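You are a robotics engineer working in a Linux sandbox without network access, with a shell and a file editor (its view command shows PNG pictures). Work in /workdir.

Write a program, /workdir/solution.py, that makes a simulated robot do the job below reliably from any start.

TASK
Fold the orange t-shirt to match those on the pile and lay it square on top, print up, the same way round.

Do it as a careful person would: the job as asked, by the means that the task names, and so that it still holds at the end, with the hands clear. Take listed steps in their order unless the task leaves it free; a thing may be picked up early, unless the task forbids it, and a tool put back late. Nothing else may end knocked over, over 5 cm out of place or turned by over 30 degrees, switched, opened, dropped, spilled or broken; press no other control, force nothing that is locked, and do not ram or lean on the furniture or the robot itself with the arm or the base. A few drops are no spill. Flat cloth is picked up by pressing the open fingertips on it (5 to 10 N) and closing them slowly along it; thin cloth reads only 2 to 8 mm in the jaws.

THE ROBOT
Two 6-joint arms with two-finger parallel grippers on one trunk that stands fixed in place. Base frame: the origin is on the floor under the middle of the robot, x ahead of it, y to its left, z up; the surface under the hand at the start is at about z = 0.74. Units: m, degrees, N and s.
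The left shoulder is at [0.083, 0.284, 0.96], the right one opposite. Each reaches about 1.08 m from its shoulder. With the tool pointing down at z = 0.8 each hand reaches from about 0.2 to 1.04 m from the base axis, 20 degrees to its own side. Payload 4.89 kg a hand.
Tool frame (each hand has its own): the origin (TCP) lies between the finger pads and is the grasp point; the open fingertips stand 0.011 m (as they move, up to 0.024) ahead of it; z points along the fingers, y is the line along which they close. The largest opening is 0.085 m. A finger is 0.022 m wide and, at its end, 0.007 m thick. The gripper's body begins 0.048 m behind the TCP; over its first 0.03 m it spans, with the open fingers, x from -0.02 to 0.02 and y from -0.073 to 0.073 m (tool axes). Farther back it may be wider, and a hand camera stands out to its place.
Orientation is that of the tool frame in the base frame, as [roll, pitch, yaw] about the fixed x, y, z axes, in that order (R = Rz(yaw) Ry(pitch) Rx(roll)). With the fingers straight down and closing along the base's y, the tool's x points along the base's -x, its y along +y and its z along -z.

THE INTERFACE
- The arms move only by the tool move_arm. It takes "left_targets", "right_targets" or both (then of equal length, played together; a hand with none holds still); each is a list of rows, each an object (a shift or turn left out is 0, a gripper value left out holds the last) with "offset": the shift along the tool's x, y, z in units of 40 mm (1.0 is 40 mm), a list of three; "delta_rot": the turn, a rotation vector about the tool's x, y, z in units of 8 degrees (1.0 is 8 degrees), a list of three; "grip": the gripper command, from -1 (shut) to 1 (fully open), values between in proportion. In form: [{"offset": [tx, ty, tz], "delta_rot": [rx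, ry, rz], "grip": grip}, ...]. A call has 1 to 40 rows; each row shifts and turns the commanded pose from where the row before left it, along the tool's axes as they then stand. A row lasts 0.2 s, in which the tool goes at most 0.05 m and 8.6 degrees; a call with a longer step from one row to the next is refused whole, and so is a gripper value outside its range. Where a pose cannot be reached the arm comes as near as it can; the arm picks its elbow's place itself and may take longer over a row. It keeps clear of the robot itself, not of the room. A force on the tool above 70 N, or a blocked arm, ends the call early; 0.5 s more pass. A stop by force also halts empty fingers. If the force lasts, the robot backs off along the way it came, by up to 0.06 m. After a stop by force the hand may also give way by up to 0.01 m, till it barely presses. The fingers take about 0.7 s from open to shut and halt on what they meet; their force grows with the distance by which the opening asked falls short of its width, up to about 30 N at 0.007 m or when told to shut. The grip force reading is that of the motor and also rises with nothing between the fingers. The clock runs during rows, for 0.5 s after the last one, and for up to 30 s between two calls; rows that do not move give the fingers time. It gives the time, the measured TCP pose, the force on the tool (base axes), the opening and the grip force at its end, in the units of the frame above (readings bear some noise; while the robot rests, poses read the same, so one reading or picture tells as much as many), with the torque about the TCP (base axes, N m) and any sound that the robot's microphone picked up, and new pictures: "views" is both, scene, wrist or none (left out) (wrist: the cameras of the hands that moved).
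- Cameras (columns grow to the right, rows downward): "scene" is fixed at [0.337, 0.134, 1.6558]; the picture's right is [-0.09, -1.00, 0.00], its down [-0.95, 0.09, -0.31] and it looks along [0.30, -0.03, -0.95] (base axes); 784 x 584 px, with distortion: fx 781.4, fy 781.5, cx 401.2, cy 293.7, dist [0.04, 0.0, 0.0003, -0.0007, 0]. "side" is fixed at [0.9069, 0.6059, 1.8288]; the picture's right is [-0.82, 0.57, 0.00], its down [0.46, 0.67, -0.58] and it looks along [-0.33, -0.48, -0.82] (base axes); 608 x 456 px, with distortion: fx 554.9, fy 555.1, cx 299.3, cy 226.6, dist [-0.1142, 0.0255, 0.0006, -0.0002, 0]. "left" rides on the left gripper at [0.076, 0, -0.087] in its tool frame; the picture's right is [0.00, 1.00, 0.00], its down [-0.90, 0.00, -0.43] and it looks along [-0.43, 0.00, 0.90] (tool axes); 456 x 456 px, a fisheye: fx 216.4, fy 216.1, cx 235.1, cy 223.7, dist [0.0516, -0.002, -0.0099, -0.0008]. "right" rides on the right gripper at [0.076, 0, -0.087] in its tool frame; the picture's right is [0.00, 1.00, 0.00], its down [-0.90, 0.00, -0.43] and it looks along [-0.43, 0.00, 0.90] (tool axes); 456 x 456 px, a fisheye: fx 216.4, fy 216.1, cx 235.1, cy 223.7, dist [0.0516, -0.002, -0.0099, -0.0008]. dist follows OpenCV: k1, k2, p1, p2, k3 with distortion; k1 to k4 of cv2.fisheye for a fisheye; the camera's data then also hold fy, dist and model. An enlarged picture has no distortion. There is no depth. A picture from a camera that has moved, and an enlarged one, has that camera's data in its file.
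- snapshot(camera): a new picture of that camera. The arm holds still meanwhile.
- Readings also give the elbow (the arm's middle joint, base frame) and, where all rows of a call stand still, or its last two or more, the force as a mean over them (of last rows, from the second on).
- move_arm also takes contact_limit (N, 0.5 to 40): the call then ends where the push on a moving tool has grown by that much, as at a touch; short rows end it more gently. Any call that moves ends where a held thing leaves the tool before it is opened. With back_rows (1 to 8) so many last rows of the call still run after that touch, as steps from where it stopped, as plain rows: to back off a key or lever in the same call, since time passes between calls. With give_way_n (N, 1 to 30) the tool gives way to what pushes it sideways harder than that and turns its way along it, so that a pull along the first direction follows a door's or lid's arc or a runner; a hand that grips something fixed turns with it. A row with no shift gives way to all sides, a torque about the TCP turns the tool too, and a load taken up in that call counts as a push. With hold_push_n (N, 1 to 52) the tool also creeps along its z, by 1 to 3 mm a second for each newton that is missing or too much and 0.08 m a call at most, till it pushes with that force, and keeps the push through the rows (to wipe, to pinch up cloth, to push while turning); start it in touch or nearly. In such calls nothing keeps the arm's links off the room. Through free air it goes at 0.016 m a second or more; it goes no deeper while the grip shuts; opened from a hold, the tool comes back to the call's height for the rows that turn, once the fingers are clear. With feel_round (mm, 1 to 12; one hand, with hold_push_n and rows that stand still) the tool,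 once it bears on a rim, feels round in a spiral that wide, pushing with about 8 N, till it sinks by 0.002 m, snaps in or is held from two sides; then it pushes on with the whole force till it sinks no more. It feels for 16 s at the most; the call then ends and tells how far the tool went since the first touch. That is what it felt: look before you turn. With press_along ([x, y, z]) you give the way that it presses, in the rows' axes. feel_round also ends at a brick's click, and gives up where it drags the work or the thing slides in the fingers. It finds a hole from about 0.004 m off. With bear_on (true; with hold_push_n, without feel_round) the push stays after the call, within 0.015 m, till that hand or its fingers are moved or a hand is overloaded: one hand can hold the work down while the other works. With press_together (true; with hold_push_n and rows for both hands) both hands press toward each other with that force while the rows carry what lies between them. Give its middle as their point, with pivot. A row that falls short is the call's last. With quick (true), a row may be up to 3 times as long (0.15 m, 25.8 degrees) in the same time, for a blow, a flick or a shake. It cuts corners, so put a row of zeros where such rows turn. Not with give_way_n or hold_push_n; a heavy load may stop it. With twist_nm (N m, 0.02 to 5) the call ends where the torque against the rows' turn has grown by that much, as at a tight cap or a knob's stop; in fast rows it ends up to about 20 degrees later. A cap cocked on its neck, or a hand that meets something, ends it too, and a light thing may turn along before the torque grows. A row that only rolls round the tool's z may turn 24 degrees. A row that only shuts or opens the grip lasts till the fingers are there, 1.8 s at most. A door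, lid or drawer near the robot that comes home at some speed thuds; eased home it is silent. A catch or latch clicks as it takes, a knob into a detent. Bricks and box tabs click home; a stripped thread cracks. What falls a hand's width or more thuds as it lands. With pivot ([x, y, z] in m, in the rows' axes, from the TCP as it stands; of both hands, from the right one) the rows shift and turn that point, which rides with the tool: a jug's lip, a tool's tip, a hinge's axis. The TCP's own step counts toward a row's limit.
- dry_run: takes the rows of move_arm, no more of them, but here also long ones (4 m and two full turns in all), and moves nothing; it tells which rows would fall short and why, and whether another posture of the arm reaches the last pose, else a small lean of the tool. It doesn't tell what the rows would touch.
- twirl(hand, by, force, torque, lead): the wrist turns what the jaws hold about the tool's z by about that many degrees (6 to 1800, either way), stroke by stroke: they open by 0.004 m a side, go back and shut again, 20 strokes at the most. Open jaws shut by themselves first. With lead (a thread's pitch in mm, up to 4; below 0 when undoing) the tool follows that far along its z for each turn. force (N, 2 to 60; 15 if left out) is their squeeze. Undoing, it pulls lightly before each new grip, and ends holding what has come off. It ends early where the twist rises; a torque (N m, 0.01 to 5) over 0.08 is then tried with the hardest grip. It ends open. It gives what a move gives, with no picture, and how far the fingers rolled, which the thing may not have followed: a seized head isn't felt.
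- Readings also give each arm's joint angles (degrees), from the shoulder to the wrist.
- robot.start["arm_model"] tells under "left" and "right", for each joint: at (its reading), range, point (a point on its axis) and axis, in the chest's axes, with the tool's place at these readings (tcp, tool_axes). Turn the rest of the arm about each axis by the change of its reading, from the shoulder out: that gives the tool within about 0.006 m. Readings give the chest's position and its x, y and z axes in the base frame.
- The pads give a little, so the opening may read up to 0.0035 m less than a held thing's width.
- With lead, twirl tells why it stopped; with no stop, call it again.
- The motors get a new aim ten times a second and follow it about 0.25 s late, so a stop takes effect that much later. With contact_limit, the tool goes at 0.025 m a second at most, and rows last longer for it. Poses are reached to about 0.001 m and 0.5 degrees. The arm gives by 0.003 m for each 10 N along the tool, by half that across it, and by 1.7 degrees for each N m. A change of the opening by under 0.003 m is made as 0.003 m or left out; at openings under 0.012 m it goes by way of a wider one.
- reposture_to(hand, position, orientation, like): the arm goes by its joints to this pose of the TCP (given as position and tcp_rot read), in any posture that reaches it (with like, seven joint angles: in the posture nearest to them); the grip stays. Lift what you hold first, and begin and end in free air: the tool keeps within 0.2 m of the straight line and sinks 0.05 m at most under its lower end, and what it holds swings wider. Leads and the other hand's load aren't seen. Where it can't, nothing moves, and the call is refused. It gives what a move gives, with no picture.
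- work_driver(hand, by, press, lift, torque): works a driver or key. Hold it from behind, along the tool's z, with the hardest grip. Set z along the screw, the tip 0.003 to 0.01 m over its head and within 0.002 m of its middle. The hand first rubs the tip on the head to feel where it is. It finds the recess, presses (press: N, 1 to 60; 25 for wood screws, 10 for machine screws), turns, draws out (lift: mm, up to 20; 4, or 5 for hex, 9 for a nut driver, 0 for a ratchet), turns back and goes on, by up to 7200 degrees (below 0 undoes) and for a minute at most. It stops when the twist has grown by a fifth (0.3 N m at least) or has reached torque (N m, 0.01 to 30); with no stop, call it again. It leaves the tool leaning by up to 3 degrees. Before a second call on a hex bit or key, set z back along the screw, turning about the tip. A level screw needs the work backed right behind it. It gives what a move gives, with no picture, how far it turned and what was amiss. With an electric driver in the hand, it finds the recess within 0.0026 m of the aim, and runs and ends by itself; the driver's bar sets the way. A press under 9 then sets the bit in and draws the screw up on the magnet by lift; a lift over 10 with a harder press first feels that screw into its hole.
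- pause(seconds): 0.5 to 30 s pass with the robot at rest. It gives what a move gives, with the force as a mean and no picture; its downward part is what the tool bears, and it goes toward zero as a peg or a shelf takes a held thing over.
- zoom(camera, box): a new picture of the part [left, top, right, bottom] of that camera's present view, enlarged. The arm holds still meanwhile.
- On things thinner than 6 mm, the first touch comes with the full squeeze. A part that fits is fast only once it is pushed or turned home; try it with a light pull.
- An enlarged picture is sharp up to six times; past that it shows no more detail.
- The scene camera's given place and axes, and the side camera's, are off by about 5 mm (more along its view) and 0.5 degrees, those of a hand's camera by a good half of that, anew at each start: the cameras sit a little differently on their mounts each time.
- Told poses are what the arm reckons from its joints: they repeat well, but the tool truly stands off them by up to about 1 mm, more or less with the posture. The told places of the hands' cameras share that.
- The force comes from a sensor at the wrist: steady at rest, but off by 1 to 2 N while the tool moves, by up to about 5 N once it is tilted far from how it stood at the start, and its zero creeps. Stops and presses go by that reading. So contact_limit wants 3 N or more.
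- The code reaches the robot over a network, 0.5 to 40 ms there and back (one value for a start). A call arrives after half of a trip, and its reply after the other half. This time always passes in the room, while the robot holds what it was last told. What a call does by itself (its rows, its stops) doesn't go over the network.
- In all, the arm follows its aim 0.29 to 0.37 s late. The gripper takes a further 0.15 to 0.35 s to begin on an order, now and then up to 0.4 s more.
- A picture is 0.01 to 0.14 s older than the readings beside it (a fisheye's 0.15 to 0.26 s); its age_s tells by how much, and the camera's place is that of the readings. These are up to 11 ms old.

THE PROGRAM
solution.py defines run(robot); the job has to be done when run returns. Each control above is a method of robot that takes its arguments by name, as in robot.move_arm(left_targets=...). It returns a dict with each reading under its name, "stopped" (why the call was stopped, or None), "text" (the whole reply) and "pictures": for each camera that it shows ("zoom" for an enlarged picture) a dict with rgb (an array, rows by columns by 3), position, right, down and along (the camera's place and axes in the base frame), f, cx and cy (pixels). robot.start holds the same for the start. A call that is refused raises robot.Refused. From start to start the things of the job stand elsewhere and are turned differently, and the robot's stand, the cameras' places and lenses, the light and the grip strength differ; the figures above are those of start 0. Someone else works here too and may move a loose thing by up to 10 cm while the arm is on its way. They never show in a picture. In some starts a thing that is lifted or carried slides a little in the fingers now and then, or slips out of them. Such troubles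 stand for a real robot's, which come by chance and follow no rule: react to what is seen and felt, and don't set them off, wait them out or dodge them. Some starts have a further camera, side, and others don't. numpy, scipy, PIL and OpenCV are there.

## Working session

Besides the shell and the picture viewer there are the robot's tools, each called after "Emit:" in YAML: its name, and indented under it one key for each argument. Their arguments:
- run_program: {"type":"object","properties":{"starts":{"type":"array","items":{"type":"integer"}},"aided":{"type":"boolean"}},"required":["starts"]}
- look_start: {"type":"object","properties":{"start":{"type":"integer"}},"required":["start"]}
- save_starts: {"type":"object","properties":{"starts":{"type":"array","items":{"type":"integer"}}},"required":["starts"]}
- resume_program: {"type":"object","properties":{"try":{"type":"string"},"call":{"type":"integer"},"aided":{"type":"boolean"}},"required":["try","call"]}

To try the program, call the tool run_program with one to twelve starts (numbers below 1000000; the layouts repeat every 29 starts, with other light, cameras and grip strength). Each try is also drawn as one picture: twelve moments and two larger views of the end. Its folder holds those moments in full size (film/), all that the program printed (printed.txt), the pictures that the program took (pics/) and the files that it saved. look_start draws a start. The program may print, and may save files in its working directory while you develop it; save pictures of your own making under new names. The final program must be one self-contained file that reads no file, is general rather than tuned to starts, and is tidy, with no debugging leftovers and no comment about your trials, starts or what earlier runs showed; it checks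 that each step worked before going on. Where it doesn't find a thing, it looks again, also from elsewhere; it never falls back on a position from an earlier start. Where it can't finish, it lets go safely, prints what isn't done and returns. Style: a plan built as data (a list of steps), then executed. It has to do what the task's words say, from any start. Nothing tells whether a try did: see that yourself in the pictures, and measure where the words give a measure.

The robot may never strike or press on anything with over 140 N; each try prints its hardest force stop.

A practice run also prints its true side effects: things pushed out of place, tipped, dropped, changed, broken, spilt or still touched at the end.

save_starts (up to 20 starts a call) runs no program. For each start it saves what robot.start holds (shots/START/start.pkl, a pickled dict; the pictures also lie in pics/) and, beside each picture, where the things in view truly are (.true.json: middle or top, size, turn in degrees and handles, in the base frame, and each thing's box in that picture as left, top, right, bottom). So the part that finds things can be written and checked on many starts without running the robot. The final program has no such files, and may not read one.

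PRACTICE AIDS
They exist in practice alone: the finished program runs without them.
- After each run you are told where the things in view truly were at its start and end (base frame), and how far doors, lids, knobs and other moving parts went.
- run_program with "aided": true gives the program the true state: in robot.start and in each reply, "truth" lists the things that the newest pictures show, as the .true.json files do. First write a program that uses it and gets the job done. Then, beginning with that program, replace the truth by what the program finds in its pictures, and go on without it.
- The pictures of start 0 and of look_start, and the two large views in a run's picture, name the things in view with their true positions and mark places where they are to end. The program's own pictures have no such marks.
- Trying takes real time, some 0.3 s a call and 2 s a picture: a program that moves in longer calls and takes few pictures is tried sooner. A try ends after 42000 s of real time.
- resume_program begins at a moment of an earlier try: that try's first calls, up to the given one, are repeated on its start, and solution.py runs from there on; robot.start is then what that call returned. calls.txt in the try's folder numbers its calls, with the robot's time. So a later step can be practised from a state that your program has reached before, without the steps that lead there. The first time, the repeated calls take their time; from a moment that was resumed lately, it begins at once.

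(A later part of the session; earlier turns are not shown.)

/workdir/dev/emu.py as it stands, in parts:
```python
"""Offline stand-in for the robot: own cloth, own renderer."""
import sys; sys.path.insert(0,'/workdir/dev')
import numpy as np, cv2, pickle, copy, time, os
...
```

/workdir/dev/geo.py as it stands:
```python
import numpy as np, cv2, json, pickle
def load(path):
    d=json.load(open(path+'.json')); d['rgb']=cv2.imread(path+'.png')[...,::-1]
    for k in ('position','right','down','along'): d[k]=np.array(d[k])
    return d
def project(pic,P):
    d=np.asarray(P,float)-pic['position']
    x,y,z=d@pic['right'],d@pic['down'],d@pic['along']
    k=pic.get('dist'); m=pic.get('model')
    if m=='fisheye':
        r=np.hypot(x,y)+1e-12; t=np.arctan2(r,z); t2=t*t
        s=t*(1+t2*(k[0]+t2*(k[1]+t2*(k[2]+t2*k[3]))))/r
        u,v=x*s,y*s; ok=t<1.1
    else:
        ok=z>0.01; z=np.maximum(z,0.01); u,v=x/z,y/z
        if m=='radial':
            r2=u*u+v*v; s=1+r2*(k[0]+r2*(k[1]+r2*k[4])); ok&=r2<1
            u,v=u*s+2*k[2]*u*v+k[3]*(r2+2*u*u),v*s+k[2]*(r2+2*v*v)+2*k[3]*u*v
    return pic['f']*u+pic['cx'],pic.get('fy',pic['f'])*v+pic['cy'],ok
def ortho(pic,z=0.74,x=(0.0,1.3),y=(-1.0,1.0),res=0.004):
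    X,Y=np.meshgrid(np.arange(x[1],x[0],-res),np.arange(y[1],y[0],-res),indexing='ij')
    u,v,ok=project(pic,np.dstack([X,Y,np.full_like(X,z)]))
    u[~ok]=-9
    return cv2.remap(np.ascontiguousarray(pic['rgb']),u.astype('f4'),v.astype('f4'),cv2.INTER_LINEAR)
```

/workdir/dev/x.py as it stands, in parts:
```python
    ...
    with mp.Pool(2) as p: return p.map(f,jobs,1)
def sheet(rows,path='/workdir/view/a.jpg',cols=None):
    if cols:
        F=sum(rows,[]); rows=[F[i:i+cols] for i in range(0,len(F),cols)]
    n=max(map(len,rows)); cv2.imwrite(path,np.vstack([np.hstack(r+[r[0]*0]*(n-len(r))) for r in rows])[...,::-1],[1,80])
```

Emit:
run_program:
  starts: [0,1,2,3,4,5,6,7,8,9,10,11]
  aided: true

```text
start 0: the program ran to its end; ended at 27 s after 14 calls; force stops 0; side effects: none; picture: runs/007_start0/film.png
truly, at the start (base frame, m): orange t-shirt middle [0.629, 0.073, 0.766], its own corners (two of the hem, then the upper outer ends) [[0.57, 0.067, 0.746], [0.609, 0.104, 0.742], [0.629, 0.038, 0.741], [0.67, 0.213, 0.747]], the middle of its top edge [0.679, 0.098, 0.742], 21% lying open; folded orange t-shirt middle [0.668, -0.303, 0.792], turned -117.0 degrees; folded orange t-shirt middle [0.674, -0.298, 0.771], turned -116.0 degrees; folded orange t-shirt middle [0.667, -0.3, 0.75], turned -118.0 degrees
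truly, at the end (base frame, m): orange t-shirt middle [0.629, 0.073, 0.766], its own corners (two of the hem, then the upper outer ends) [[0.57, 0.067, 0.746], [0.609, 0.104, 0.742], [0.629, 0.038, 0.741], [0.67, 0.213, 0.747]], the middle of its top edge [0.679, 0.098, 0.742], 21% lying open; folded orange t-shirt middle [0.669, -0.303, 0.792], turned -117.0 degrees; folded orange t-shirt middle [0.674, -0.298, 0.771], turned -116.0 degrees; folded orange t-shirt middle [0.667, -0.3, 0.75], turned -118.0 degrees

start 1: the program ran to its end; ended at 27 s after 14 calls; force stops 0; side effects: none; picture: runs/007_start1/film.png
truly, at the start (base frame, m): orange t-shirt middle [0.744, 0.036, 0.766], its own corners (two of the hem, then the upper outer ends) [[0.796, 0.067, 0.746], [0.776, 0.017, 0.742], [0.73, 0.068, 0.741], [0.766, -0.108, 0.747]], the middle of its top edge [0.71, -0.007, 0.742], 20% lying open; folded orange t-shirt middle [0.693, 0.375, 0.792], turned 119.0 degrees; folded orange t-shirt middle [0.692, 0.369, 0.771], turned 120.0 degrees; folded orange t-shirt middle [0.693, 0.377, 0.75], turned 118.0 degrees
truly, at the end (base frame, m): orange t-shirt middle [0.744, 0.036, 0.766], its own corners (two of the hem, then the upper outer ends) [[0.796, 0.067, 0.746], [0.776, 0.017, 0.742], [0.73, 0.068, 0.741], [0.766, -0.108, 0.747]], the middle of its top edge [0.71, -0.007, 0.742], 20% lying open; folded orange t-shirt middle [0.693, 0.375, 0.792], turned 119.0 degrees; folded orange t-shirt middle [0.692, 0.369, 0.771], turned 120.0 degrees; folded orange t-shirt middle [0.693, 0.377, 0.75], turned 118.0 degrees

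start 2: the program ran to its end; ended at 30 s after 14 calls; force stops 0; side effects: none; picture: runs/007_start2/film.png
truly, at the start (base frame, m): orange t-shirt middle [0.691, -0.075, 0.766], its own corners (two of the hem, then the upper outer ends) [[0.631, -0.078, 0.746], [0.672, -0.043, 0.742], [0.688, -0.11, 0.741], [0.739, 0.063, 0.747]], the middle of its top edge [0.742, -0.053, 0.742], 20% lying open; folded orange t-shirt middle [0.795, -0.507, 0.792], turned -95.0 degrees; folded orange t-shirt middle [0.799, -0.505, 0.771], turned -94.0 degrees; folded orange t-shirt middle [0.793, -0.513, 0.75], turned -97.0 degrees
truly, at the end (base frame, m): orange t-shirt middle [0.691, -0.075, 0.766], its own corners (two of the hem, then the upper outer ends) [[0.631, -0.078, 0.746], [0.672, -0.043, 0.742], [0.688, -0.11, 0.741], [0.739, 0.063, 0.747]], the middle of its top edge [0.742, -0.053, 0.742], 20% lying open; folded orange t-shirt middle [0.795, -0.507, 0.792], turned -95.0 degrees; folded orange t-shirt middle [0.799, -0.505, 0.771], turned -94.0 degrees; folded orange t-shirt middle [0.793, -0.513, 0.75], turned -97.0 degrees

start 3: the program ran to its end; ended at 27 s after 14 calls; force stops 0; side effects: none; picture: runs/007_start3/film.png
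truly, at the start (base frame, m): orange t-shirt middle [0.732, 0.102, 0.766], its own corners (two of the hem, then the upper outer ends) [[0.684, 0.068, 0.746], [0.699, 0.119, 0.742], [0.749, 0.072, 0.741], [0.699, 0.244, 0.747]], the middle of its top edge [0.763, 0.148, 0.742], 20% lying open; folded orange t-shirt middle [0.652, -0.329, 0.792], turned -102.0 degrees; folded orange t-shirt middle [0.656, -0.333, 0.771], turned -100.0 degrees; folded orange t-shirt middle [0.65, -0.337, 0.75], turned -103.0 degrees
truly, at the end (base frame, m): orange t-shirt middle [0.732, 0.102, 0.766], its own corners (two of the hem, then the upper outer ends) [[0.684, 0.068, 0.746], [0.699, 0.119, 0.742], [0.749, 0.072, 0.741], [0.699, 0.244, 0.747]], the middle of its top edge [0.763, 0.148, 0.742], 20% lying open; folded orange t-shirt middle [0.652, -0.329, 0.792], turned -102.0 degrees; folded orange t-shirt middle [0.656, -0.333, 0.771], turned -100.0 degrees; folded orange t-shirt middle [0.65, -0.337, 0.75], turned -103.0 degrees

start 4: the program ran to its end; ended at 31 s after 14 calls; force stops 0; side effects: none; picture: runs/007_start4/film.png
truly, at the start (base frame, m): orange t-shirt middle [0.617, 0.024, 0.766], its own corners (two of the hem, then the upper outer ends) [[0.562, 0.0, 0.746], [0.588, 0.047, 0.742], [0.627, -0.009, 0.741], [0.614, 0.17, 0.747]], the middle of its top edge [0.657, 0.063, 0.742], 20% lying open; folded orange t-shirt middle [0.536, -0.309, 0.792], turned -78.0 degrees; folded orange t-shirt middle [0.542, -0.297, 0.771], turned -77.0 degrees; folded orange t-shirt middle [0.538, -0.305, 0.75], turned -79.0 degrees
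truly, at the end (base frame, m): orange t-shirt middle [0.617, 0.024, 0.766], its own corners (two of the hem, then the upper outer ends) [[0.562, 0.0, 0.746], [0.588, 0.047, 0.742], [0.627, -0.009, 0.741], [0.614, 0.17, 0.747]], the middle of its top edge [0.657, 0.063, 0.742], 20% lying open; folded orange t-shirt middle [0.536, -0.309, 0.792], turned -78.0 degrees; folded orange t-shirt middle [0.542, -0.297, 0.771], turned -77.0 degrees; folded orange t-shirt middle [0.538, -0.305, 0.75], turned -79.0 degrees

start 5: the program ran to its end; ended at 30 s after 14 calls; force stops 0; side effects: none; picture: runs/007_start5/film.png
truly, at the start (base frame, m): orange t-shirt middle [0.58, -0.025, 0.766], its own corners (two of the hem, then the upper outer ends) [[0.529, -0.057, 0.746], [0.548, -0.006, 0.742], [0.595, -0.057, 0.741], [0.555, 0.119, 0.747]], the middle of its top edge [0.613, 0.019, 0.742], 20% lying open; folded orange t-shirt middle [0.619, -0.285, 0.792], turned -74.0 degrees; folded orange t-shirt middle [0.624, -0.274, 0.771], turned -73.0 degrees; folded orange t-shirt middle [0.62, -0.28, 0.75], turned -75.0 degrees
truly, at the end (base frame, m): orange t-shirt middle [0.58, -0.025, 0.766], its own corners (two of the hem, then the upper outer ends) [[0.529, -0.057, 0.746], [0.548, -0.006, 0.742], [0.595, -0.057, 0.741], [0.555, 0.119, 0.747]], the middle of its top edge [0.613, 0.019, 0.742], 20% lying open; folded orange t-shirt middle [0.619, -0.284, 0.792], turned -74.0 degrees; folded orange t-shirt middle [0.624, -0.274, 0.771], turned -73.0 degrees; folded orange t-shirt middle [0.62, -0.28, 0.75], turned -75.0 degrees

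start 6: the program ran to its end; ended at 31 s after 14 calls; force stops 0; side effects: none; picture: runs/007_start6/film.png
truly, at the start (base frame, m): orange t-shirt middle [0.735, -0.163, 0.766], its own corners (two of the hem, then the upper outer ends) [[0.789, -0.138, 0.746], [0.765, -0.186, 0.742], [0.724, -0.13, 0.741], [0.743, -0.309, 0.747]], the middle of its top edge [0.696, -0.203, 0.742], 21% lying open; folded orange t-shirt middle [0.69, 0.235, 0.792], turned 64.0 degrees; folded orange t-shirt middle [0.685, 0.23, 0.771], turned 65.0 degrees; folded orange t-shirt middle [0.692, 0.232, 0.75], turned 62.0 degrees
truly, at the end (base frame, m): orange t-shirt middle [0.735, -0.163, 0.766], its own corners (two of the hem, then the upper outer ends) [[0.789, -0.138, 0.746], [0.765, -0.186, 0.742], [0.724, -0.13, 0.741], [0.743, -0.309, 0.747]], the middle of its top edge [0.696, -0.203, 0.742], 21% lying open; folded orange t-shirt middle [0.69, 0.235, 0.792], turned 64.0 degrees; folded orange t-shirt middle [0.685, 0.23, 0.771], turned 65.0 degrees; folded orange t-shirt middle [0.692, 0.232, 0.75], turned 62.0 degrees

start 7: the program ran to its end; ended at 30 s after 14 calls; force stops 0; side effects: none; picture: runs/007_start7/film.png
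truly, at the start (base frame, m): orange t-shirt middle [0.776, 0.001, 0.766], its own corners (two of the hem, then the upper outer ends) [[0.731, -0.039, 0.746], [0.741, 0.014, 0.742], [0.796, -0.028, 0.741], [0.728, 0.139, 0.747]], the middle of its top edge [0.802, 0.05, 0.742], 20% lying open; folded orange t-shirt middle [0.778, -0.434, 0.792], turned -117.0 degrees; folded orange t-shirt middle [0.784, -0.429, 0.771], turned -115.0 degrees; folded orange t-shirt middle [0.776, -0.431, 0.75], turned -118.0 degrees
truly, at the end (base frame, m): orange t-shirt middle [0.776, 0.001, 0.766], its own corners (two of the hem, then the upper outer ends) [[0.731, -0.039, 0.746], [0.741, 0.014, 0.742], [0.796, -0.028, 0.741], [0.728, 0.139, 0.747]], the middle of its top edge [0.802, 0.05, 0.742], 20% lying open; folded orange t-shirt middle [0.778, -0.434, 0.792], turned -117.0 degrees; folded orange t-shirt middle [0.784, -0.429, 0.771], turned -115.0 degrees; folded orange t-shirt middle [0.776, -0.431, 0.75], turned -118.0 degrees

start 8: the program ran to its end; ended at 30 s after 14 calls; force stops 0; side effects: none; picture: runs/007_start8/film.png
truly, at the start (base frame, m): orange t-shirt middle [0.7, -0.035, 0.766], its own corners (two of the hem, then the upper outer ends) [[0.643, -0.049, 0.746], [0.676, -0.007, 0.742], [0.705, -0.069, 0.741], [0.72, 0.11, 0.747]], the middle of its top edge [0.746, -0.002, 0.742], 21% lying open; folded orange t-shirt middle [0.741, -0.305, 0.792], turned -111.0 degrees; folded orange t-shirt middle [0.747, -0.304, 0.771], turned -109.0 degrees; folded orange t-shirt middle [0.74, -0.306, 0.75], turned -112.0 degrees
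truly, at the end (base frame, m): orange t-shirt middle [0.7, -0.035, 0.766], its own corners (two of the hem, then the upper outer ends) [[0.643, -0.049, 0.746], [0.676, -0.007, 0.742], [0.705, -0.069, 0.741], [0.72, 0.11, 0.747]], the middle of its top edge [0.746, -0.002, 0.742], 21% lying open; folded orange t-shirt middle [0.741, -0.305, 0.792], turned -111.0 degrees; folded orange t-shirt middle [0.747, -0.304, 0.771], turned -109.0 degrees; folded orange t-shirt middle [0.74, -0.306, 0.75], turned -112.0 degrees

start 9: the program ran to its end; ended at 31 s after 14 calls; force stops 0; side effects: none; picture: runs/007_start9/film.png
truly, at the start (base frame, m): orange t-shirt middle [0.636, 0.003, 0.766], its own corners (two of the hem, then the upper outer ends) [[0.58, -0.018, 0.746], [0.609, 0.028, 0.742], [0.645, -0.031, 0.741], [0.64, 0.149, 0.747]], the middle of its top edge [0.678, 0.04, 0.742], 20% lying open; folded orange t-shirt middle [0.687, -0.28, 0.792], turned -65.0 degrees; folded orange t-shirt middle [0.69, -0.274, 0.771], turned -64.0 degrees; folded orange t-shirt middle [0.688, -0.282, 0.75], turned -67.0 degrees
truly, at the end (base frame, m): orange t-shirt middle [0.636, 0.003, 0.766], its own corners (two of the hem, then the upper outer ends) [[0.58, -0.018, 0.746], [0.609, 0.028, 0.742], [0.645, -0.031, 0.741], [0.64, 0.149, 0.747]], the middle of its top edge [0.678, 0.04, 0.742], 20% lying open; folded orange t-shirt middle [0.688, -0.28, 0.792], turned -65.0 degrees; folded orange t-shirt middle [0.69, -0.274, 0.771], turned -64.0 degrees; folded orange t-shirt middle [0.688, -0.282, 0.75], turned -67.0 degrees

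start 10: the program ran to its end; ended at 32 s after 14 calls; force stops 0; side effects: none; picture: runs/007_start10/film.png
truly, at the start (base frame, m): orange t-shirt middle [0.749, 0.018, 0.766], its own corners (two of the hem, then the upper outer ends) [[0.69, 0.017, 0.746], [0.732, 0.05, 0.742], [0.746, -0.017, 0.741], [0.802, 0.154, 0.747]], the middle of its top edge [0.801, 0.039, 0.742], 20% lying open; folded orange t-shirt middle [0.78, -0.391, 0.792], turned -81.0 degrees; folded orange t-shirt middle [0.786, -0.38, 0.771], turned -80.0 degrees; folded orange t-shirt middle [0.782, -0.387, 0.75], turned -83.0 degrees
truly, at the end (base frame, m): orange t-shirt middle [0.749, 0.018, 0.766], its own corners (two of the hem, then the upper outer ends) [[0.69, 0.017, 0.746], [0.732, 0.05, 0.742], [0.746, -0.017, 0.741], [0.802, 0.154, 0.747]], the middle of its top edge [0.801, 0.039, 0.742], 20% lying open; folded orange t-shirt middle [0.78, -0.391, 0.792], turned -81.0 degrees; folded orange t-shirt middle [0.786, -0.38, 0.771], turned -80.0 degrees; folded orange t-shirt middle [0.782, -0.387, 0.75], turned -83.0 degrees

start 11: the program ran to its end; ended at 32 s after 14 calls; force stops 0; side effects: none; picture: runs/007_start11/film.png
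truly, at the start (base frame, m): orange t-shirt middle [0.756, 0.066, 0.766], its own corners (two of the hem, then the upper outer ends) [[0.696, 0.067, 0.746], [0.739, 0.099, 0.742], [0.752, 0.031, 0.741], [0.814, 0.2, 0.747]], the middle of its top edge [0.808, 0.085, 0.742], 20% lying open; folded orange t-shirt middle [0.758, -0.233, 0.792], turned -89.0 degrees; folded orange t-shirt middle [0.766, -0.226, 0.771], turned -88.0 degrees; folded orange t-shirt middle [0.757, -0.234, 0.75], turned -91.0 degrees
truly, at the end (base frame, m): orange t-shirt middle [0.756, 0.066, 0.766], its own corners (two of the hem, then the upper outer ends) [[0.696, 0.067, 0.746], [0.739, 0.099, 0.742], [0.752, 0.031, 0.741], [0.814, 0.2, 0.747]], the middle of its top edge [0.808, 0.085, 0.742], 20% lying open; folded orange t-shirt middle [0.759, -0.233, 0.792], turned -89.0 degrees; folded orange t-shirt middle [0.766, -0.226, 0.771], turned -88.0 degrees; folded orange t-shirt middle [0.757, -0.234, 0.75], turned -91.0 degrees
```

```bash
cd /workdir; ls runs/007_start2 runs/007_start2/pics; grep -v tee runs/007_start2/log.txt | cut -c1-330 | tail -42
```

```text
runs/007_start2:
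calls.txt
film
film.png
hist.pkl
log.txt
pics
printed.txt
solution.py

runs/007_start2/pics:
000_left.json
000_left.png
000_right.json
000_right.png
000_scene.json
000_scene.png
000_side.json
000_side.png
001_left.json
001_left.png
001_right.json
001_right.png
002_right.json
002_right.png
003_zoom.json
003_zoom.png
004_right.json
004_right.png
006_left.json
006_left.png
006_right.json
006_right.png
007_zoom.json
007_zoom.png
010_left.json
010_left.png
010_right.json
010_right.png
010_scene.json
010_scene.png
#1 [   7.1] t=2.4 survey stop=None
     left [0.5495, 0.3503, 1.2995] [-179.9, 0.1, 179.9] F [-0.4, -0.1, -0.1] w 0.0852 0.1 err [-0.5  0.3 -0.5]
     right [0.5494, -0.3504, 1.2992] [180.0, 0.1, -180.0] F [0.4, 0.0, -0.1] w 0.0852 0.1 err [-0.6 -0.4 -0.8]
#2 [  14.7] t=4.9 pile stop=None
     left [0.5495, 0.3503, 1.2998] [180.0, 0.1, 179.9] F [0.7, 0.0, 0.2] w 0.0852 0.0 err [-0.5  0.3 -0.2]
     right [0.8446, -0.5061, 1.1006] [180.0, -0.1, -180.0] F [-0.3, 0.2, 0.7] w 0.0852 0.0 err [-0.4  0.9  0.6]
#3 zoom right
#4 [  19.6] t=6.2 pile2 stop=None
     left [0.5496, 0.3502, 1.2996] [180.0, 0.0, 179.9] F [0.2, 0.0, 0.0] w 0.0852 0.2 err [-0.4  0.2 -0.4]
     right [0.7452, -0.4072, 1.0997] [-179.9, 0.1, 179.9] F [0.3, -0.1, 0.5] w 0.0852 0.1 err [ 0.2 -0.2 -0.3]
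#5 [  28.3] t=9.3 heap stop=None
     left [0.7407, -0.0754, 1.0991] [-176.5, 4.8, -179.8] F [-0.1, 0.1, 0.3] w 0.0852 0.1 err [-0.3 -0.4 -0.9]
     right [0.4997, -0.4496, 1.1497] [180.0, 0.1, 179.9] F [0.3, 0.2, 0.2] w 0.0852 0.1 err [-0.3  0.4 -0.3]
#6 zoom left
s -0.13 [48, 0]
#7 [  45.2] t=15.2 near stop=None
     left [0.672, -0.4172, 1.0498] [144.0, 33.9, 73.6] F [-0.7, 2.2, 1.2] w 0.0 19.2 err [-0.3  0.8 -0.2]
     right [0.6584, -0.5732, 1.0496] [179.9, 0.4, -94.9] F [-0.4, 0.0, 0.0] w 0.0 18.6 err [-0.3  0.2 -0.4]
s -0.09999999999999999 [48, 0]
s -0.08999999999999998 [50, 0]
#8 [  53.3] t=17.0 far stop=None
     left [0.7126, -0.4214, 0.8706] [141.1, 34.1, 72.4] F [-1.1, 2.3, 0.8] w 0.0 19.5 err [0.5 0.1 0.6]
     right [0.6984, -0.5763, 0.8697] [-179.9, 0.1, -94.9] F [0.4, -0.2, 0.8] w 0.0 19.5 err [-0.1  0.6 -0.3]
s -0.11999999999999997 [50, 0]
#9 [  57.7] t=18.6 up stop=None
     left [0.6826, -0.4182, 1.0493] [141.6, 35.0, 72.3] F [-0.3, 2.7, 0.1] w 0.0 19.6 err [ 0.3  0.6 -0.7]
     right [0.6683, -0.5741, 1.05] [-179.8, 0.1, -94.9] F [0.3, -0.1, 0.1] w 0.0 19.2 err [-0.4  0.1  0. ]
{'stopped': None, 'text': 'left hand would fall short: row 1, 2, 3, 4, 5 (row 1: joint 3 at its end (1 is at the shoulder); short by 0.014 m and 0.0 degrees; no clear posture reaches the last pose from here)', 'left hand would fall short': 'row 1, 2, 3, 4, 5 (row 1: joint 3 at its end (1 is at the shoulder); short by 0.014 m and
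#10 [  80.7] t=25.1  stop=None
     left [0.4996, 0.3506, 1.0999] [180.0, 0.0, -180.0] F [0.6, -0.8, 0.1] w 0.0 19.3 err [-0.4  0.6 -0.1]
     right [0.8749, -0.514, 0.8592] [180.0, 0.2, 179.9] F [-0.8, -0.3, 0.6] w 0.03 0.2 err [ 0.2 -0.  -0.8]
#11 [  88.8] t=27.5 touch stop=stopped in row 2 (right hand): the force on the tool changed by as much as was asked; the commanded pose now lies on the row's line, as far along as the tool got
     left [0.4997, 0.3506, 1.0999] [180.0, 0.0, -180.0] F [0.4, -0.5, 0.1] w 0.0 19.1 err [-0.3  0.6 -0.1]
     right [0.8749, -0.5136, 0.8251] [180.0, 0.1, 179.9] F [-0.4, -0.4, 0.0] w 0.03 0.0 err [ 0.2  0.4 25.1]
     > stopped in row 2 (right hand): the force on the tool changed by as much as was asked; the commanded pose now lies on the row's line, as far along as the tool got
#11 [  93.6] t=28.6 rest stop=None
     left [0.4997, 0.3505, 1.0999] [180.0, 0.0, -180.0] F [0.4, -0.8, 0.1] w 0.0 19.8 err [-0.3  0.5 -0.1]
     right [0.875, -0.5137, 0.8254] [180.0, 0.1, 179.9] F [-1.0, -0.4, -0.3] w 0.03 0.0 err [ 0.1 -0.1  0.3]
#12 [  97.3] t=29.9  stop=None
     left [0.4997, 0.3505, 1.0999] [180.0, 0.0, -180.0] F [0.4, -0.2, -0.2] w 0.0 19.1 err [-0.3  0.5 -0.1]
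     right [0.8755, -0.5138, 0.9252] [180.0, 0.2, 179.9] F [-0.1, -0.3, -0.5] w 0.03 0.0 err [ 0.6 -0.2  0.1]
```

Emit:
run_program:
  starts: [13,14,15,16,18,19,21,22,23,25,26,27]
  aided: true

```text
start 13: the program ran to its end; ended at 31 s after 14 calls; force stops 0; side effects: none; picture: runs/008_start13/film.png
truly, at the start (base frame, m): orange t-shirt middle [0.755, -0.04, 0.766], its own corners (two of the hem, then the upper outer ends) [[0.815, -0.031, 0.746], [0.777, -0.07, 0.742], [0.754, -0.005, 0.741], [0.72, -0.182, 0.747]], the middle of its top edge [0.707, -0.067, 0.742], 20% lying open; folded orange t-shirt middle [0.657, 0.411, 0.792], turned 86.0 degrees; folded orange t-shirt middle [0.653, 0.408, 0.771], turned 87.0 degrees; folded orange t-shirt middle [0.659, 0.416, 0.75], turned 85.0 degrees
truly, at the end (base frame, m): orange t-shirt middle [0.755, -0.04, 0.766], its own corners (two of the hem, then the upper outer ends) [[0.815, -0.031, 0.746], [0.777, -0.07, 0.742], [0.754, -0.005, 0.741], [0.72, -0.182, 0.747]], the middle of its top edge [0.707, -0.067, 0.742], 20% lying open; folded orange t-shirt middle [0.657, 0.411, 0.792], turned 86.0 degrees; folded orange t-shirt middle [0.653, 0.408, 0.771], turned 87.0 degrees; folded orange t-shirt middle [0.659, 0.416, 0.75], turned 85.0 degrees

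start 14: the program ran to its end; ended at 33 s after 14 calls; force stops 0; side effects: none; picture: runs/008_start14/film.png
truly, at the start (base frame, m): orange t-shirt middle [0.765, -0.073, 0.766], its own corners (two of the hem, then the upper outer ends) [[0.722, -0.114, 0.746], [0.73, -0.061, 0.742], [0.787, -0.1, 0.741], [0.711, 0.063, 0.747]], the middle of its top edge [0.789, -0.022, 0.742], 20% lying open; folded orange t-shirt middle [0.775, -0.397, 0.792], turned -74.0 degrees; folded orange t-shirt middle [0.78, -0.387, 0.771], turned -72.0 degrees; folded orange t-shirt middle [0.777, -0.392, 0.75], turned -75.0 degrees
truly, at the end (base frame, m): orange t-shirt middle [0.765, -0.073, 0.766], its own corners (two of the hem, then the upper outer ends) [[0.722, -0.114, 0.746], [0.73, -0.061, 0.742], [0.787, -0.1, 0.741], [0.711, 0.063, 0.747]], the middle of its top edge [0.789, -0.022, 0.742], 20% lying open; folded orange t-shirt middle [0.775, -0.396, 0.792], turned -74.0 degrees; folded orange t-shirt middle [0.78, -0.387, 0.771], turned -72.0 degrees; folded orange t-shirt middle [0.777, -0.392, 0.75], turned -75.0 degrees

start 15: the program ran to its end; ended at 30 s after 14 calls; force stops 0; side effects: none; picture: runs/008_start15/film.png
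truly, at the start (base frame, m): orange t-shirt middle [0.747, 0.092, 0.766], its own corners (two of the hem, then the upper outer ends) [[0.689, 0.077, 0.746], [0.721, 0.12, 0.742], [0.752, 0.058, 0.741], [0.765, 0.237, 0.747]], the middle of its top edge [0.792, 0.125, 0.742], 20% lying open; folded orange t-shirt middle [0.739, -0.34, 0.792], turned -104.0 degrees; folded orange t-shirt middle [0.744, -0.344, 0.771], turned -103.0 degrees; folded orange t-shirt middle [0.737, -0.346, 0.75], turned -106.0 degrees
truly, at the end (base frame, m): orange t-shirt middle [0.747, 0.092, 0.766], its own corners (two of the hem, then the upper outer ends) [[0.689, 0.077, 0.746], [0.721, 0.12, 0.742], [0.752, 0.058, 0.741], [0.765, 0.237, 0.747]], the middle of its top edge [0.792, 0.125, 0.742], 20% lying open; folded orange t-shirt middle [0.739, -0.34, 0.792], turned -104.0 degrees; folded orange t-shirt middle [0.744, -0.344, 0.771], turned -103.0 degrees; folded orange t-shirt middle [0.737, -0.346, 0.75], turned -106.0 degrees

start 16: the program ran to its end; ended at 29 s after 14 calls; force stops 0; side effects: none; picture: runs/008_start16/film.png
truly, at the start (base frame, m): orange t-shirt middle [0.531, 0.047, 0.766], its own corners (two of the hem, then the upper outer ends) [[0.479, 0.017, 0.746], [0.499, 0.067, 0.742], [0.545, 0.015, 0.741], [0.51, 0.191, 0.747]], the middle of its top edge [0.566, 0.09, 0.742], 21% lying open; folded orange t-shirt middle [0.602, -0.209, 0.792], turned -100.0 degrees; folded orange t-shirt middle [0.607, -0.212, 0.771], turned -99.0 degrees; folded orange t-shirt middle [0.601, -0.218, 0.75], turned -102.0 degrees
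truly, at the end (base frame, m): orange t-shirt middle [0.531, 0.047, 0.766], its own corners (two of the hem, then the upper outer ends) [[0.479, 0.017, 0.746], [0.499, 0.067, 0.742], [0.545, 0.015, 0.741], [0.51, 0.191, 0.747]], the middle of its top edge [0.566, 0.09, 0.742], 21% lying open; folded orange t-shirt middle [0.602, -0.209, 0.792], turned -100.0 degrees; folded orange t-shirt middle [0.607, -0.212, 0.771], turned -99.0 degrees; folded orange t-shirt middle [0.601, -0.218, 0.75], turned -102.0 degrees

start 18: the program ran to its end; ended at 28 s after 14 calls; force stops 0; side effects: none; picture: runs/008_start18/film.png
truly, at the start (base frame, m): orange t-shirt middle [0.652, -0.032, 0.766], its own corners (two of the hem, then the upper outer ends) [[0.61, -0.075, 0.746], [0.616, -0.021, 0.742], [0.674, -0.058, 0.741], [0.591, 0.102, 0.747]], the middle of its top edge [0.673, 0.02, 0.742], 20% lying open; folded orange t-shirt middle [0.657, -0.391, 0.792], turned -111.0 degrees; folded orange t-shirt middle [0.662, -0.39, 0.771], turned -110.0 degrees; folded orange t-shirt middle [0.655, -0.391, 0.75], turned -113.0 degrees
truly, at the end (base frame, m): orange t-shirt middle [0.652, -0.032, 0.766], its own corners (two of the hem, then the upper outer ends) [[0.61, -0.075, 0.746], [0.616, -0.021, 0.742], [0.674, -0.058, 0.741], [0.591, 0.102, 0.747]], the middle of its top edge [0.673, 0.02, 0.742], 20% lying open; folded orange t-shirt middle [0.657, -0.391, 0.792], turned -111.0 degrees; folded orange t-shirt middle [0.662, -0.39, 0.771], turned -110.0 degrees; folded orange t-shirt middle [0.655, -0.391, 0.75], turned -113.0 degrees

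start 19: the program ran to its end; ended at 30 s after 14 calls; force stops 0; side effects: none; picture: runs/008_start19/film.png
truly, at the start (base frame, m): orange t-shirt middle [0.724, -0.078, 0.766], its own corners (two of the hem, then the upper outer ends) [[0.784, -0.075, 0.746], [0.743, -0.11, 0.742], [0.727, -0.043, 0.741], [0.675, -0.216, 0.747]], the middle of its top edge [0.673, -0.1, 0.742], 21% lying open; folded orange t-shirt middle [0.684, 0.288, 0.792], turned 83.0 degrees; folded orange t-shirt middle [0.679, 0.288, 0.771], turned 84.0 degrees; folded orange t-shirt middle [0.685, 0.295, 0.75], turned 82.0 degrees
truly, at the end (base frame, m): orange t-shirt middle [0.724, -0.078, 0.766], its own corners (two of the hem, then the upper outer ends) [[0.784, -0.075, 0.746], [0.743, -0.11, 0.742], [0.727, -0.043, 0.741], [0.675, -0.216, 0.747]], the middle of its top edge [0.673, -0.1, 0.742], 21% lying open; folded orange t-shirt middle [0.684, 0.288, 0.792], turned 83.0 degrees; folded orange t-shirt middle [0.679, 0.288, 0.771], turned 84.0 degrees; folded orange t-shirt middle [0.686, 0.295, 0.75], turned 82.0 degrees

start 21: the program ran to its end; ended at 28 s after 14 calls; force stops 0; side effects: none; picture: runs/008_start21/film.png
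truly, at the start (base frame, m): orange t-shirt middle [0.779, -0.101, 0.766], its own corners (two of the hem, then the upper outer ends) [[0.831, -0.071, 0.746], [0.811, -0.12, 0.742], [0.765, -0.069, 0.741], [0.8, -0.245, 0.747]], the middle of its top edge [0.745, -0.144, 0.742], 21% lying open; folded orange t-shirt middle [0.7, 0.32, 0.792], turned 105.0 degrees; folded orange t-shirt middle [0.695, 0.309, 0.771], turned 106.0 degrees; folded orange t-shirt middle [0.698, 0.316, 0.75], turned 103.0 degrees
truly, at the end (base frame, m): orange t-shirt middle [0.779, -0.101, 0.766], its own corners (two of the hem, then the upper outer ends) [[0.831, -0.071, 0.746], [0.811, -0.12, 0.742], [0.765, -0.069, 0.741], [0.8, -0.245, 0.747]], the middle of its top edge [0.745, -0.144, 0.742], 21% lying open; folded orange t-shirt middle [0.7, 0.32, 0.792], turned 105.0 degrees; folded orange t-shirt middle [0.695, 0.309, 0.771], turned 106.0 degrees; folded orange t-shirt middle [0.698, 0.316, 0.75], turned 103.0 degrees

start 22: the program ran to its end; ended at 29 s after 14 calls; force stops 0; side effects: none; picture: runs/008_start22/film.png
truly, at the start (base frame, m): orange t-shirt middle [0.744, -0.046, 0.766], its own corners (two of the hem, then the upper outer ends) [[0.8, -0.025, 0.746], [0.771, -0.071, 0.742], [0.735, -0.012, 0.741], [0.739, -0.192, 0.747]], the middle of its top edge [0.702, -0.082, 0.742], 21% lying open; folded orange t-shirt middle [0.72, 0.418, 0.792], turned 113.0 degrees; folded orange t-shirt middle [0.717, 0.412, 0.771], turned 114.0 degrees
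truly, at the end (base frame, m): orange t-shirt middle [0.744, -0.046, 0.766], its own corners (two of the hem, then the upper outer ends) [[0.8, -0.025, 0.746], [0.771, -0.071, 0.742], [0.735, -0.012, 0.741], [0.739, -0.192, 0.747]], the middle of its top edge [0.702, -0.082, 0.742], 21% lying open; folded orange t-shirt middle [0.72, 0.418, 0.792], turned 113.0 degrees; folded orange t-shirt middle [0.717, 0.412, 0.771], turned 114.0 degrees; folded orange t-shirt middle [0.719, 0.419, 0.75], turned 111.0 degrees

start 23: the program ran to its end; ended at 30 s after 14 calls; force stops 0; side effects: none; picture: runs/008_start23/film.png
truly, at the start (base frame, m): orange t-shirt middle [0.719, 0.055, 0.766], its own corners (two of the hem, then the upper outer ends) [[0.778, 0.056, 0.746], [0.736, 0.022, 0.742], [0.722, 0.09, 0.741], [0.666, -0.081, 0.747]], the middle of its top edge [0.667, 0.034, 0.742], 21% lying open; folded orange t-shirt middle [0.737, 0.377, 0.792], turned 78.0 degrees; folded orange t-shirt middle [0.732, 0.381, 0.771], turned 79.0 degrees; folded orange t-shirt middle [0.738, 0.385, 0.75], turned 77.0 degrees
truly, at the end (base frame, m): orange t-shirt middle [0.719, 0.055, 0.766], its own corners (two of the hem, then the upper outer ends) [[0.778, 0.056, 0.746], [0.736, 0.022, 0.742], [0.722, 0.09, 0.741], [0.666, -0.081, 0.747]], the middle of its top edge [0.667, 0.034, 0.742], 21% lying open; folded orange t-shirt middle [0.737, 0.377, 0.792], turned 78.0 degrees; folded orange t-shirt middle [0.732, 0.381, 0.771], turned 79.0 degrees; folded orange t-shirt middle [0.738, 0.385, 0.75], turned 77.0 degrees

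start 25: the program ran to its end; ended at 29 s after 14 calls; force stops 0; side effects: none; picture: runs/008_start25/film.png
truly, at the start (base frame, m): orange t-shirt middle [0.738, 0.009, 0.766], its own corners (two of the hem, then the upper outer ends) [[0.68, -0.005, 0.746], [0.714, 0.037, 0.742], [0.743, -0.025, 0.741], [0.76, 0.154, 0.747]], the middle of its top edge [0.784, 0.041, 0.742], 20% lying open; folded orange t-shirt middle [0.761, -0.403, 0.792], turned -99.0 degrees; folded orange t-shirt middle [0.766, -0.405, 0.771], turned -98.0 degrees; folded orange t-shirt middle [0.76, -0.412, 0.75], turned -101.0 degrees
truly, at the end (base frame, m): orange t-shirt middle [0.738, 0.009, 0.766], its own corners (two of the hem, then the upper outer ends) [[0.68, -0.005, 0.746], [0.714, 0.037, 0.742], [0.743, -0.025, 0.741], [0.76, 0.154, 0.747]], the middle of its top edge [0.784, 0.041, 0.742], 20% lying open; folded orange t-shirt middle [0.761, -0.403, 0.792], turned -99.0 degrees; folded orange t-shirt middle [0.766, -0.405, 0.771], turned -98.0 degrees; folded orange t-shirt middle [0.76, -0.412, 0.75], turned -101.0 degrees

start 26: the program ran to its end; ended at 28 s after 14 calls; force stops 0; side effects: none; picture: runs/008_start26/film.png
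truly, at the start (base frame, m): orange t-shirt middle [0.556, 0.1, 0.766], its own corners (two of the hem, then the upper outer ends) [[0.51, 0.061, 0.746], [0.521, 0.114, 0.742], [0.575, 0.071, 0.741], [0.511, 0.239, 0.747]], the middle of its top edge [0.583, 0.148, 0.742], 20% lying open; folded orange t-shirt middle [0.593, -0.257, 0.792], turned -64.0 degrees; folded orange t-shirt middle [0.596, -0.251, 0.771], turned -63.0 degrees; folded orange t-shirt middle [0.594, -0.259, 0.75], turned -66.0 degrees
truly, at the end (base frame, m): orange t-shirt middle [0.556, 0.1, 0.766], its own corners (two of the hem, then the upper outer ends) [[0.51, 0.061, 0.746], [0.521, 0.114, 0.742], [0.575, 0.071, 0.741], [0.511, 0.239, 0.747]], the middle of its top edge [0.583, 0.148, 0.742], 20% lying open; folded orange t-shirt middle [0.593, -0.257, 0.792], turned -64.0 degrees; folded orange t-shirt middle [0.596, -0.251, 0.771], turned -63.0 degrees; folded orange t-shirt middle [0.594, -0.259, 0.75], turned -66.0 degrees

start 27: the program ran to its end; ended at 30 s after 14 calls; force stops 0; side effects: none; picture: runs/008_start27/film.png
truly, at the start (base frame, m): orange t-shirt middle [0.392, -0.023, 0.766], its own corners (two of the hem, then the upper outer ends) [[0.35, -0.066, 0.746], [0.356, -0.012, 0.742], [0.414, -0.049, 0.741], [0.331, 0.111, 0.747]], the middle of its top edge [0.413, 0.029, 0.742], 20% lying open; folded orange t-shirt middle [0.406, -0.336, 0.792], turned -99.0 degrees; folded orange t-shirt middle [0.411, -0.339, 0.771], turned -98.0 degrees; folded orange t-shirt middle [0.404, -0.346, 0.75], turned -101.0 degrees
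truly, at the end (base frame, m): orange t-shirt middle [0.392, -0.023, 0.766], its own corners (two of the hem, then the upper outer ends) [[0.35, -0.066, 0.746], [0.356, -0.012, 0.742], [0.414, -0.049, 0.741], [0.331, 0.111, 0.747]], the middle of its top edge [0.413, 0.029, 0.742], 20% lying open; folded orange t-shirt middle [0.406, -0.336, 0.792], turned -99.0 degrees; folded orange t-shirt middle [0.411, -0.339, 0.771], turned -98.0 degrees; folded orange t-shirt middle [0.404, -0.346, 0.75], turned -101.0 degrees
```

```bash
cd /workdir; cat > dev/v1.py <<'E'
import sys; sys.path.insert(0,'/workdir/dev')
from geo import *; import glob
R=sorted(glob.glob('/workdir/runs/00[78]_start*'),key=lambda s:int(s.split('start')[1]))
ims=[]
for r in R:
    o=[]
    for h in ('left','right'):
        p=load(f'{r}/pics/001_{h}'); p['rgb']=p['rgb'].copy(); p['rgb'][300:]=0; o.append(ortho(p,x=(0.05,1.35),res=0.006))
    a=np.hstack([o[0][:,:167],o[1][:,167:]]).copy(); cv2.putText(a,r.split('start')[1],(3,14),0,.5,(255,255,0),1); ims.append(a)
cv2.imwrite('/workdir/view/a.jpg',np.vstack([np.hstack(ims[i:i+4]) for i in range(0,24,4)])[...,::-1],[1,85])
E
python3 dev/v1.py; for d in runs/00[78]_*; do echo -n "$d "; grep '^s ' $d/log.txt | awk '{printf "%.2f %s %s | ",$2,$3,$4}'; grep -A2 ' far ' $d/log.txt | grep -o 'err.*' | tr '\n' ' '; echo; done
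```

```text
runs/007_start0 -0.13 [0, 0] | 0.00 [8, 0] | 0.11 [32, 0] | 0.11 [42, 0] | err [-1.  -0.1  0.3] err [-0.6 -1.1 -0.5] err [-0.4  0.2  0.1] err [-0.3 -0.9 24.9] 
runs/007_start1 -0.13 [0, 6] | 0.00 [0, 26] | 0.07 [0, 46] | 0.06 [0, 50] | err [-0.  -0.4 -1.1] err [-0.2 -0.1 -0.6] err [ 0.6  0.1 24.6] err [ 0.2 -0.5  0.6] 
runs/007_start10 -0.13 [24, 0] | 0.00 [34, 0] | 0.07 [48, 0] | 0.04 [50, 0] | err [1.  1.4 1.2] err [ 0.7 -0.3  0.3] err [ 0.  -0.5 -0.9] err [ 0.6  0.4 25.6] 
runs/007_start11 -0.13 [0, 0] | 0.00 [6, 0] | 0.11 [22, 0] | 0.11 [32, 0] | err [-0.5 -1.   1. ] err [-0.5 -0.8  0.6] err [-0.2 -0.5  0.7] err [ 0.6  0.1 24.8] 
runs/007_start2 -0.13 [48, 0] | -0.10 [48, 0] | -0.09 [50, 0] | -0.12 [50, 0] | err [0.5 0.1 0.6] err [-0.1  0.6 -0.3] err [-0.3  0.6 -0.1] err [ 0.2  0.4 25.1] 
runs/007_start3 -0.13 [0, 0] | 0.00 [6, 0] | 0.11 [24, 0] | 0.11 [34, 0] | err [-0.   0.1  0. ] err [ 0.3  0.5 -0.1] err [-0.3 -1.   0.7] err [ 0.   0.3 25.9] 
runs/007_start4 -0.13 [0, 0] | 0.00 [0, 0] | 0.11 [0, 0] | 0.11 [2, 0] | err [1.1 0.9 0.7] err [-0.3 -1.  -0.3] err [0.7 0.2 0.3] err [ 0.8 -0.3 23.8] 
runs/007_start5 -0.13 [0, 0] | 0.00 [0, 0] | 0.11 [0, 0] | 0.11 [8, 0] | err [-1.  -0.6  0.8] err [ 0.6 -0.9  0.6] err [0.  0.  0.4] err [ 0.3 -0.7 25.4] 
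runs/007_start6 -0.13 [0, 0] | 0.00 [0, 0] | 0.11 [0, 0] | 0.11 [0, 8] | err [-0.3  0.9  0.4] err [-0.4  1.3  1.9] err [ 1.2  1.2 25.3] err [1.3 0.2 1.3] 
runs/007_start7 -0.13 [26, 0] | -0.03 [50, 0] | -0.03 [48, 0] | -0.05 [48, 0] | err [0.6 0.8 0.7] err [ 1.1 -0.3 -0.5] err [ 0.4 -0.2 -0.3] err [ 0.7 -0.4 25.5] 
runs/007_start8 -0.13 [2, 0] | 0.00 [20, 0] | 0.10 [46, 0] | 0.08 [48, 0] | err [-0.   1.1  0.5] err [ 0.1  0.2 -0.1] err [-0.3  0.4  0. ] err [-0.3  0.2 25.6] 
runs/007_start9 -0.13 [0, 0] | 0.00 [0, 0] | 0.11 [2, 0] | 0.11 [14, 0] | err [-0.4  0.2  1.8] err [0.6 0.4 0.9] err [-0.5  0.3  0.1] err [ 1.1  0.2 25.5] 
runs/008_start13 -0.13 [0, 10] | 0.00 [0, 18] | 0.11 [0, 32] | 0.11 [0, 42] | err [ 0.2  0.3 -0.1] err [-0.3  0.6 -0.2] err [ 0.7  0.5 25.3] err [ 0.5 -0.2 -1.4] 
runs/008_start14 -0.13 [26, 0] | 0.00 [34, 0] | 0.10 [50, 0] | 0.06 [50, 0] | err [0.6 1.6 1. ] err [-0.6 -1.1  1.8] err [ 0.8 -0.1 -0.2] err [ 0.3 -0.2 25.2] 
runs/008_start15 -0.13 [6, 0] | 0.00 [22, 0] | 0.10 [50, 0] | 0.08 [50, 0] | err [-0.7 -0.2  0.7] err [-0.4 -0.3  0. ] err [ 0.1 -1.3 -0.2] err [ 0.1 -0.3 25.2] 
runs/008_start16 -0.13 [0, 0] | 0.00 [0, 0] | 0.11 [0, 0] | 0.11 [8, 0] | err [-0.5 -0.1  1.6] err [ 0.6 -0.8  0.6] err [ 0.1 -1.1 -0.3] err [ 0.8 -0.1 25.7] 
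runs/008_start18 -0.13 [4, 0] | 0.00 [20, 0] | 0.11 [50, 0] | 0.09 [50, 0] | err [ 0.1 -0.2  0.7] err [ 0.6 -0.2 -0.1] err [0.1 0.2 0.8] err [ 0.5 -0.3 23. ] 
runs/008_start19 -0.13 [0, 0] | 0.00 [0, 0] | 0.11 [0, 12] | 0.11 [0, 24] | err [0.  0.3 1.9] err [ 1.4 -0.8  1.5] err [ 0.3  0.9 25.4] err [ 0.8 -0.1  1.6] 
runs/008_start21 -0.13 [0, 0] | 0.00 [0, 14] | 0.11 [0, 36] | 0.11 [0, 46] | err [-0.7  0.7  0.3] err [-0.3  0.5  1.5] err [-0.1  0.4 24.3] err [0.  1.  0.6] 
runs/008_start22 -0.13 [0, 16] | 0.00 [0, 38] | 0.03 [0, 46] | 0.01 [0, 48] | err [ 0.4 -1.5  0.1] err [-0.4 -1.   0.9] err [ 0.1 -0.2 25.7] err [ 0.5 -0.1 -0.6] 
runs/008_start23 -0.13 [0, 16] | 0.00 [0, 22] | 0.11 [0, 38] | 0.11 [0, 48] | err [-0.7  1.2  0.4] err [-0.9 -0.9 -0.4] err [ 1.   0.9 24.9] err [ 0.2 -0.6 -0.4] 
runs/008_start25 -0.13 [20, 0] | 0.00 [38, 0] | 0.04 [50, 0] | 0.01 [48, 0] | err [-0.7  0.1  0. ] err [ 0.5 -0.   0.2] err [ 0.3  0.2 -0.4] err [ 0.3 -0.1 24.6] 
runs/008_start26 -0.13 [0, 0] | 0.00 [0, 0] | 0.11 [0, 0] | 0.11 [0, 0] | err [-0.4  0.1  0.8] err [ 0.3 -0.3 -0.8] err [ 0.4  0.3 -0.5] err [ 0.4 -0.5 25.8] 
runs/008_start27 -0.13 [0, 0] | 0.00 [0, 0] | 0.11 [0, 0] | 0.11 [0, 0] | err [-0.5 -0.6  1.4] err [-0.4 -0.1 -0.6] err [ 0.8 -0.7  1. ] err [-0.  -0.2 24.3] 
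```

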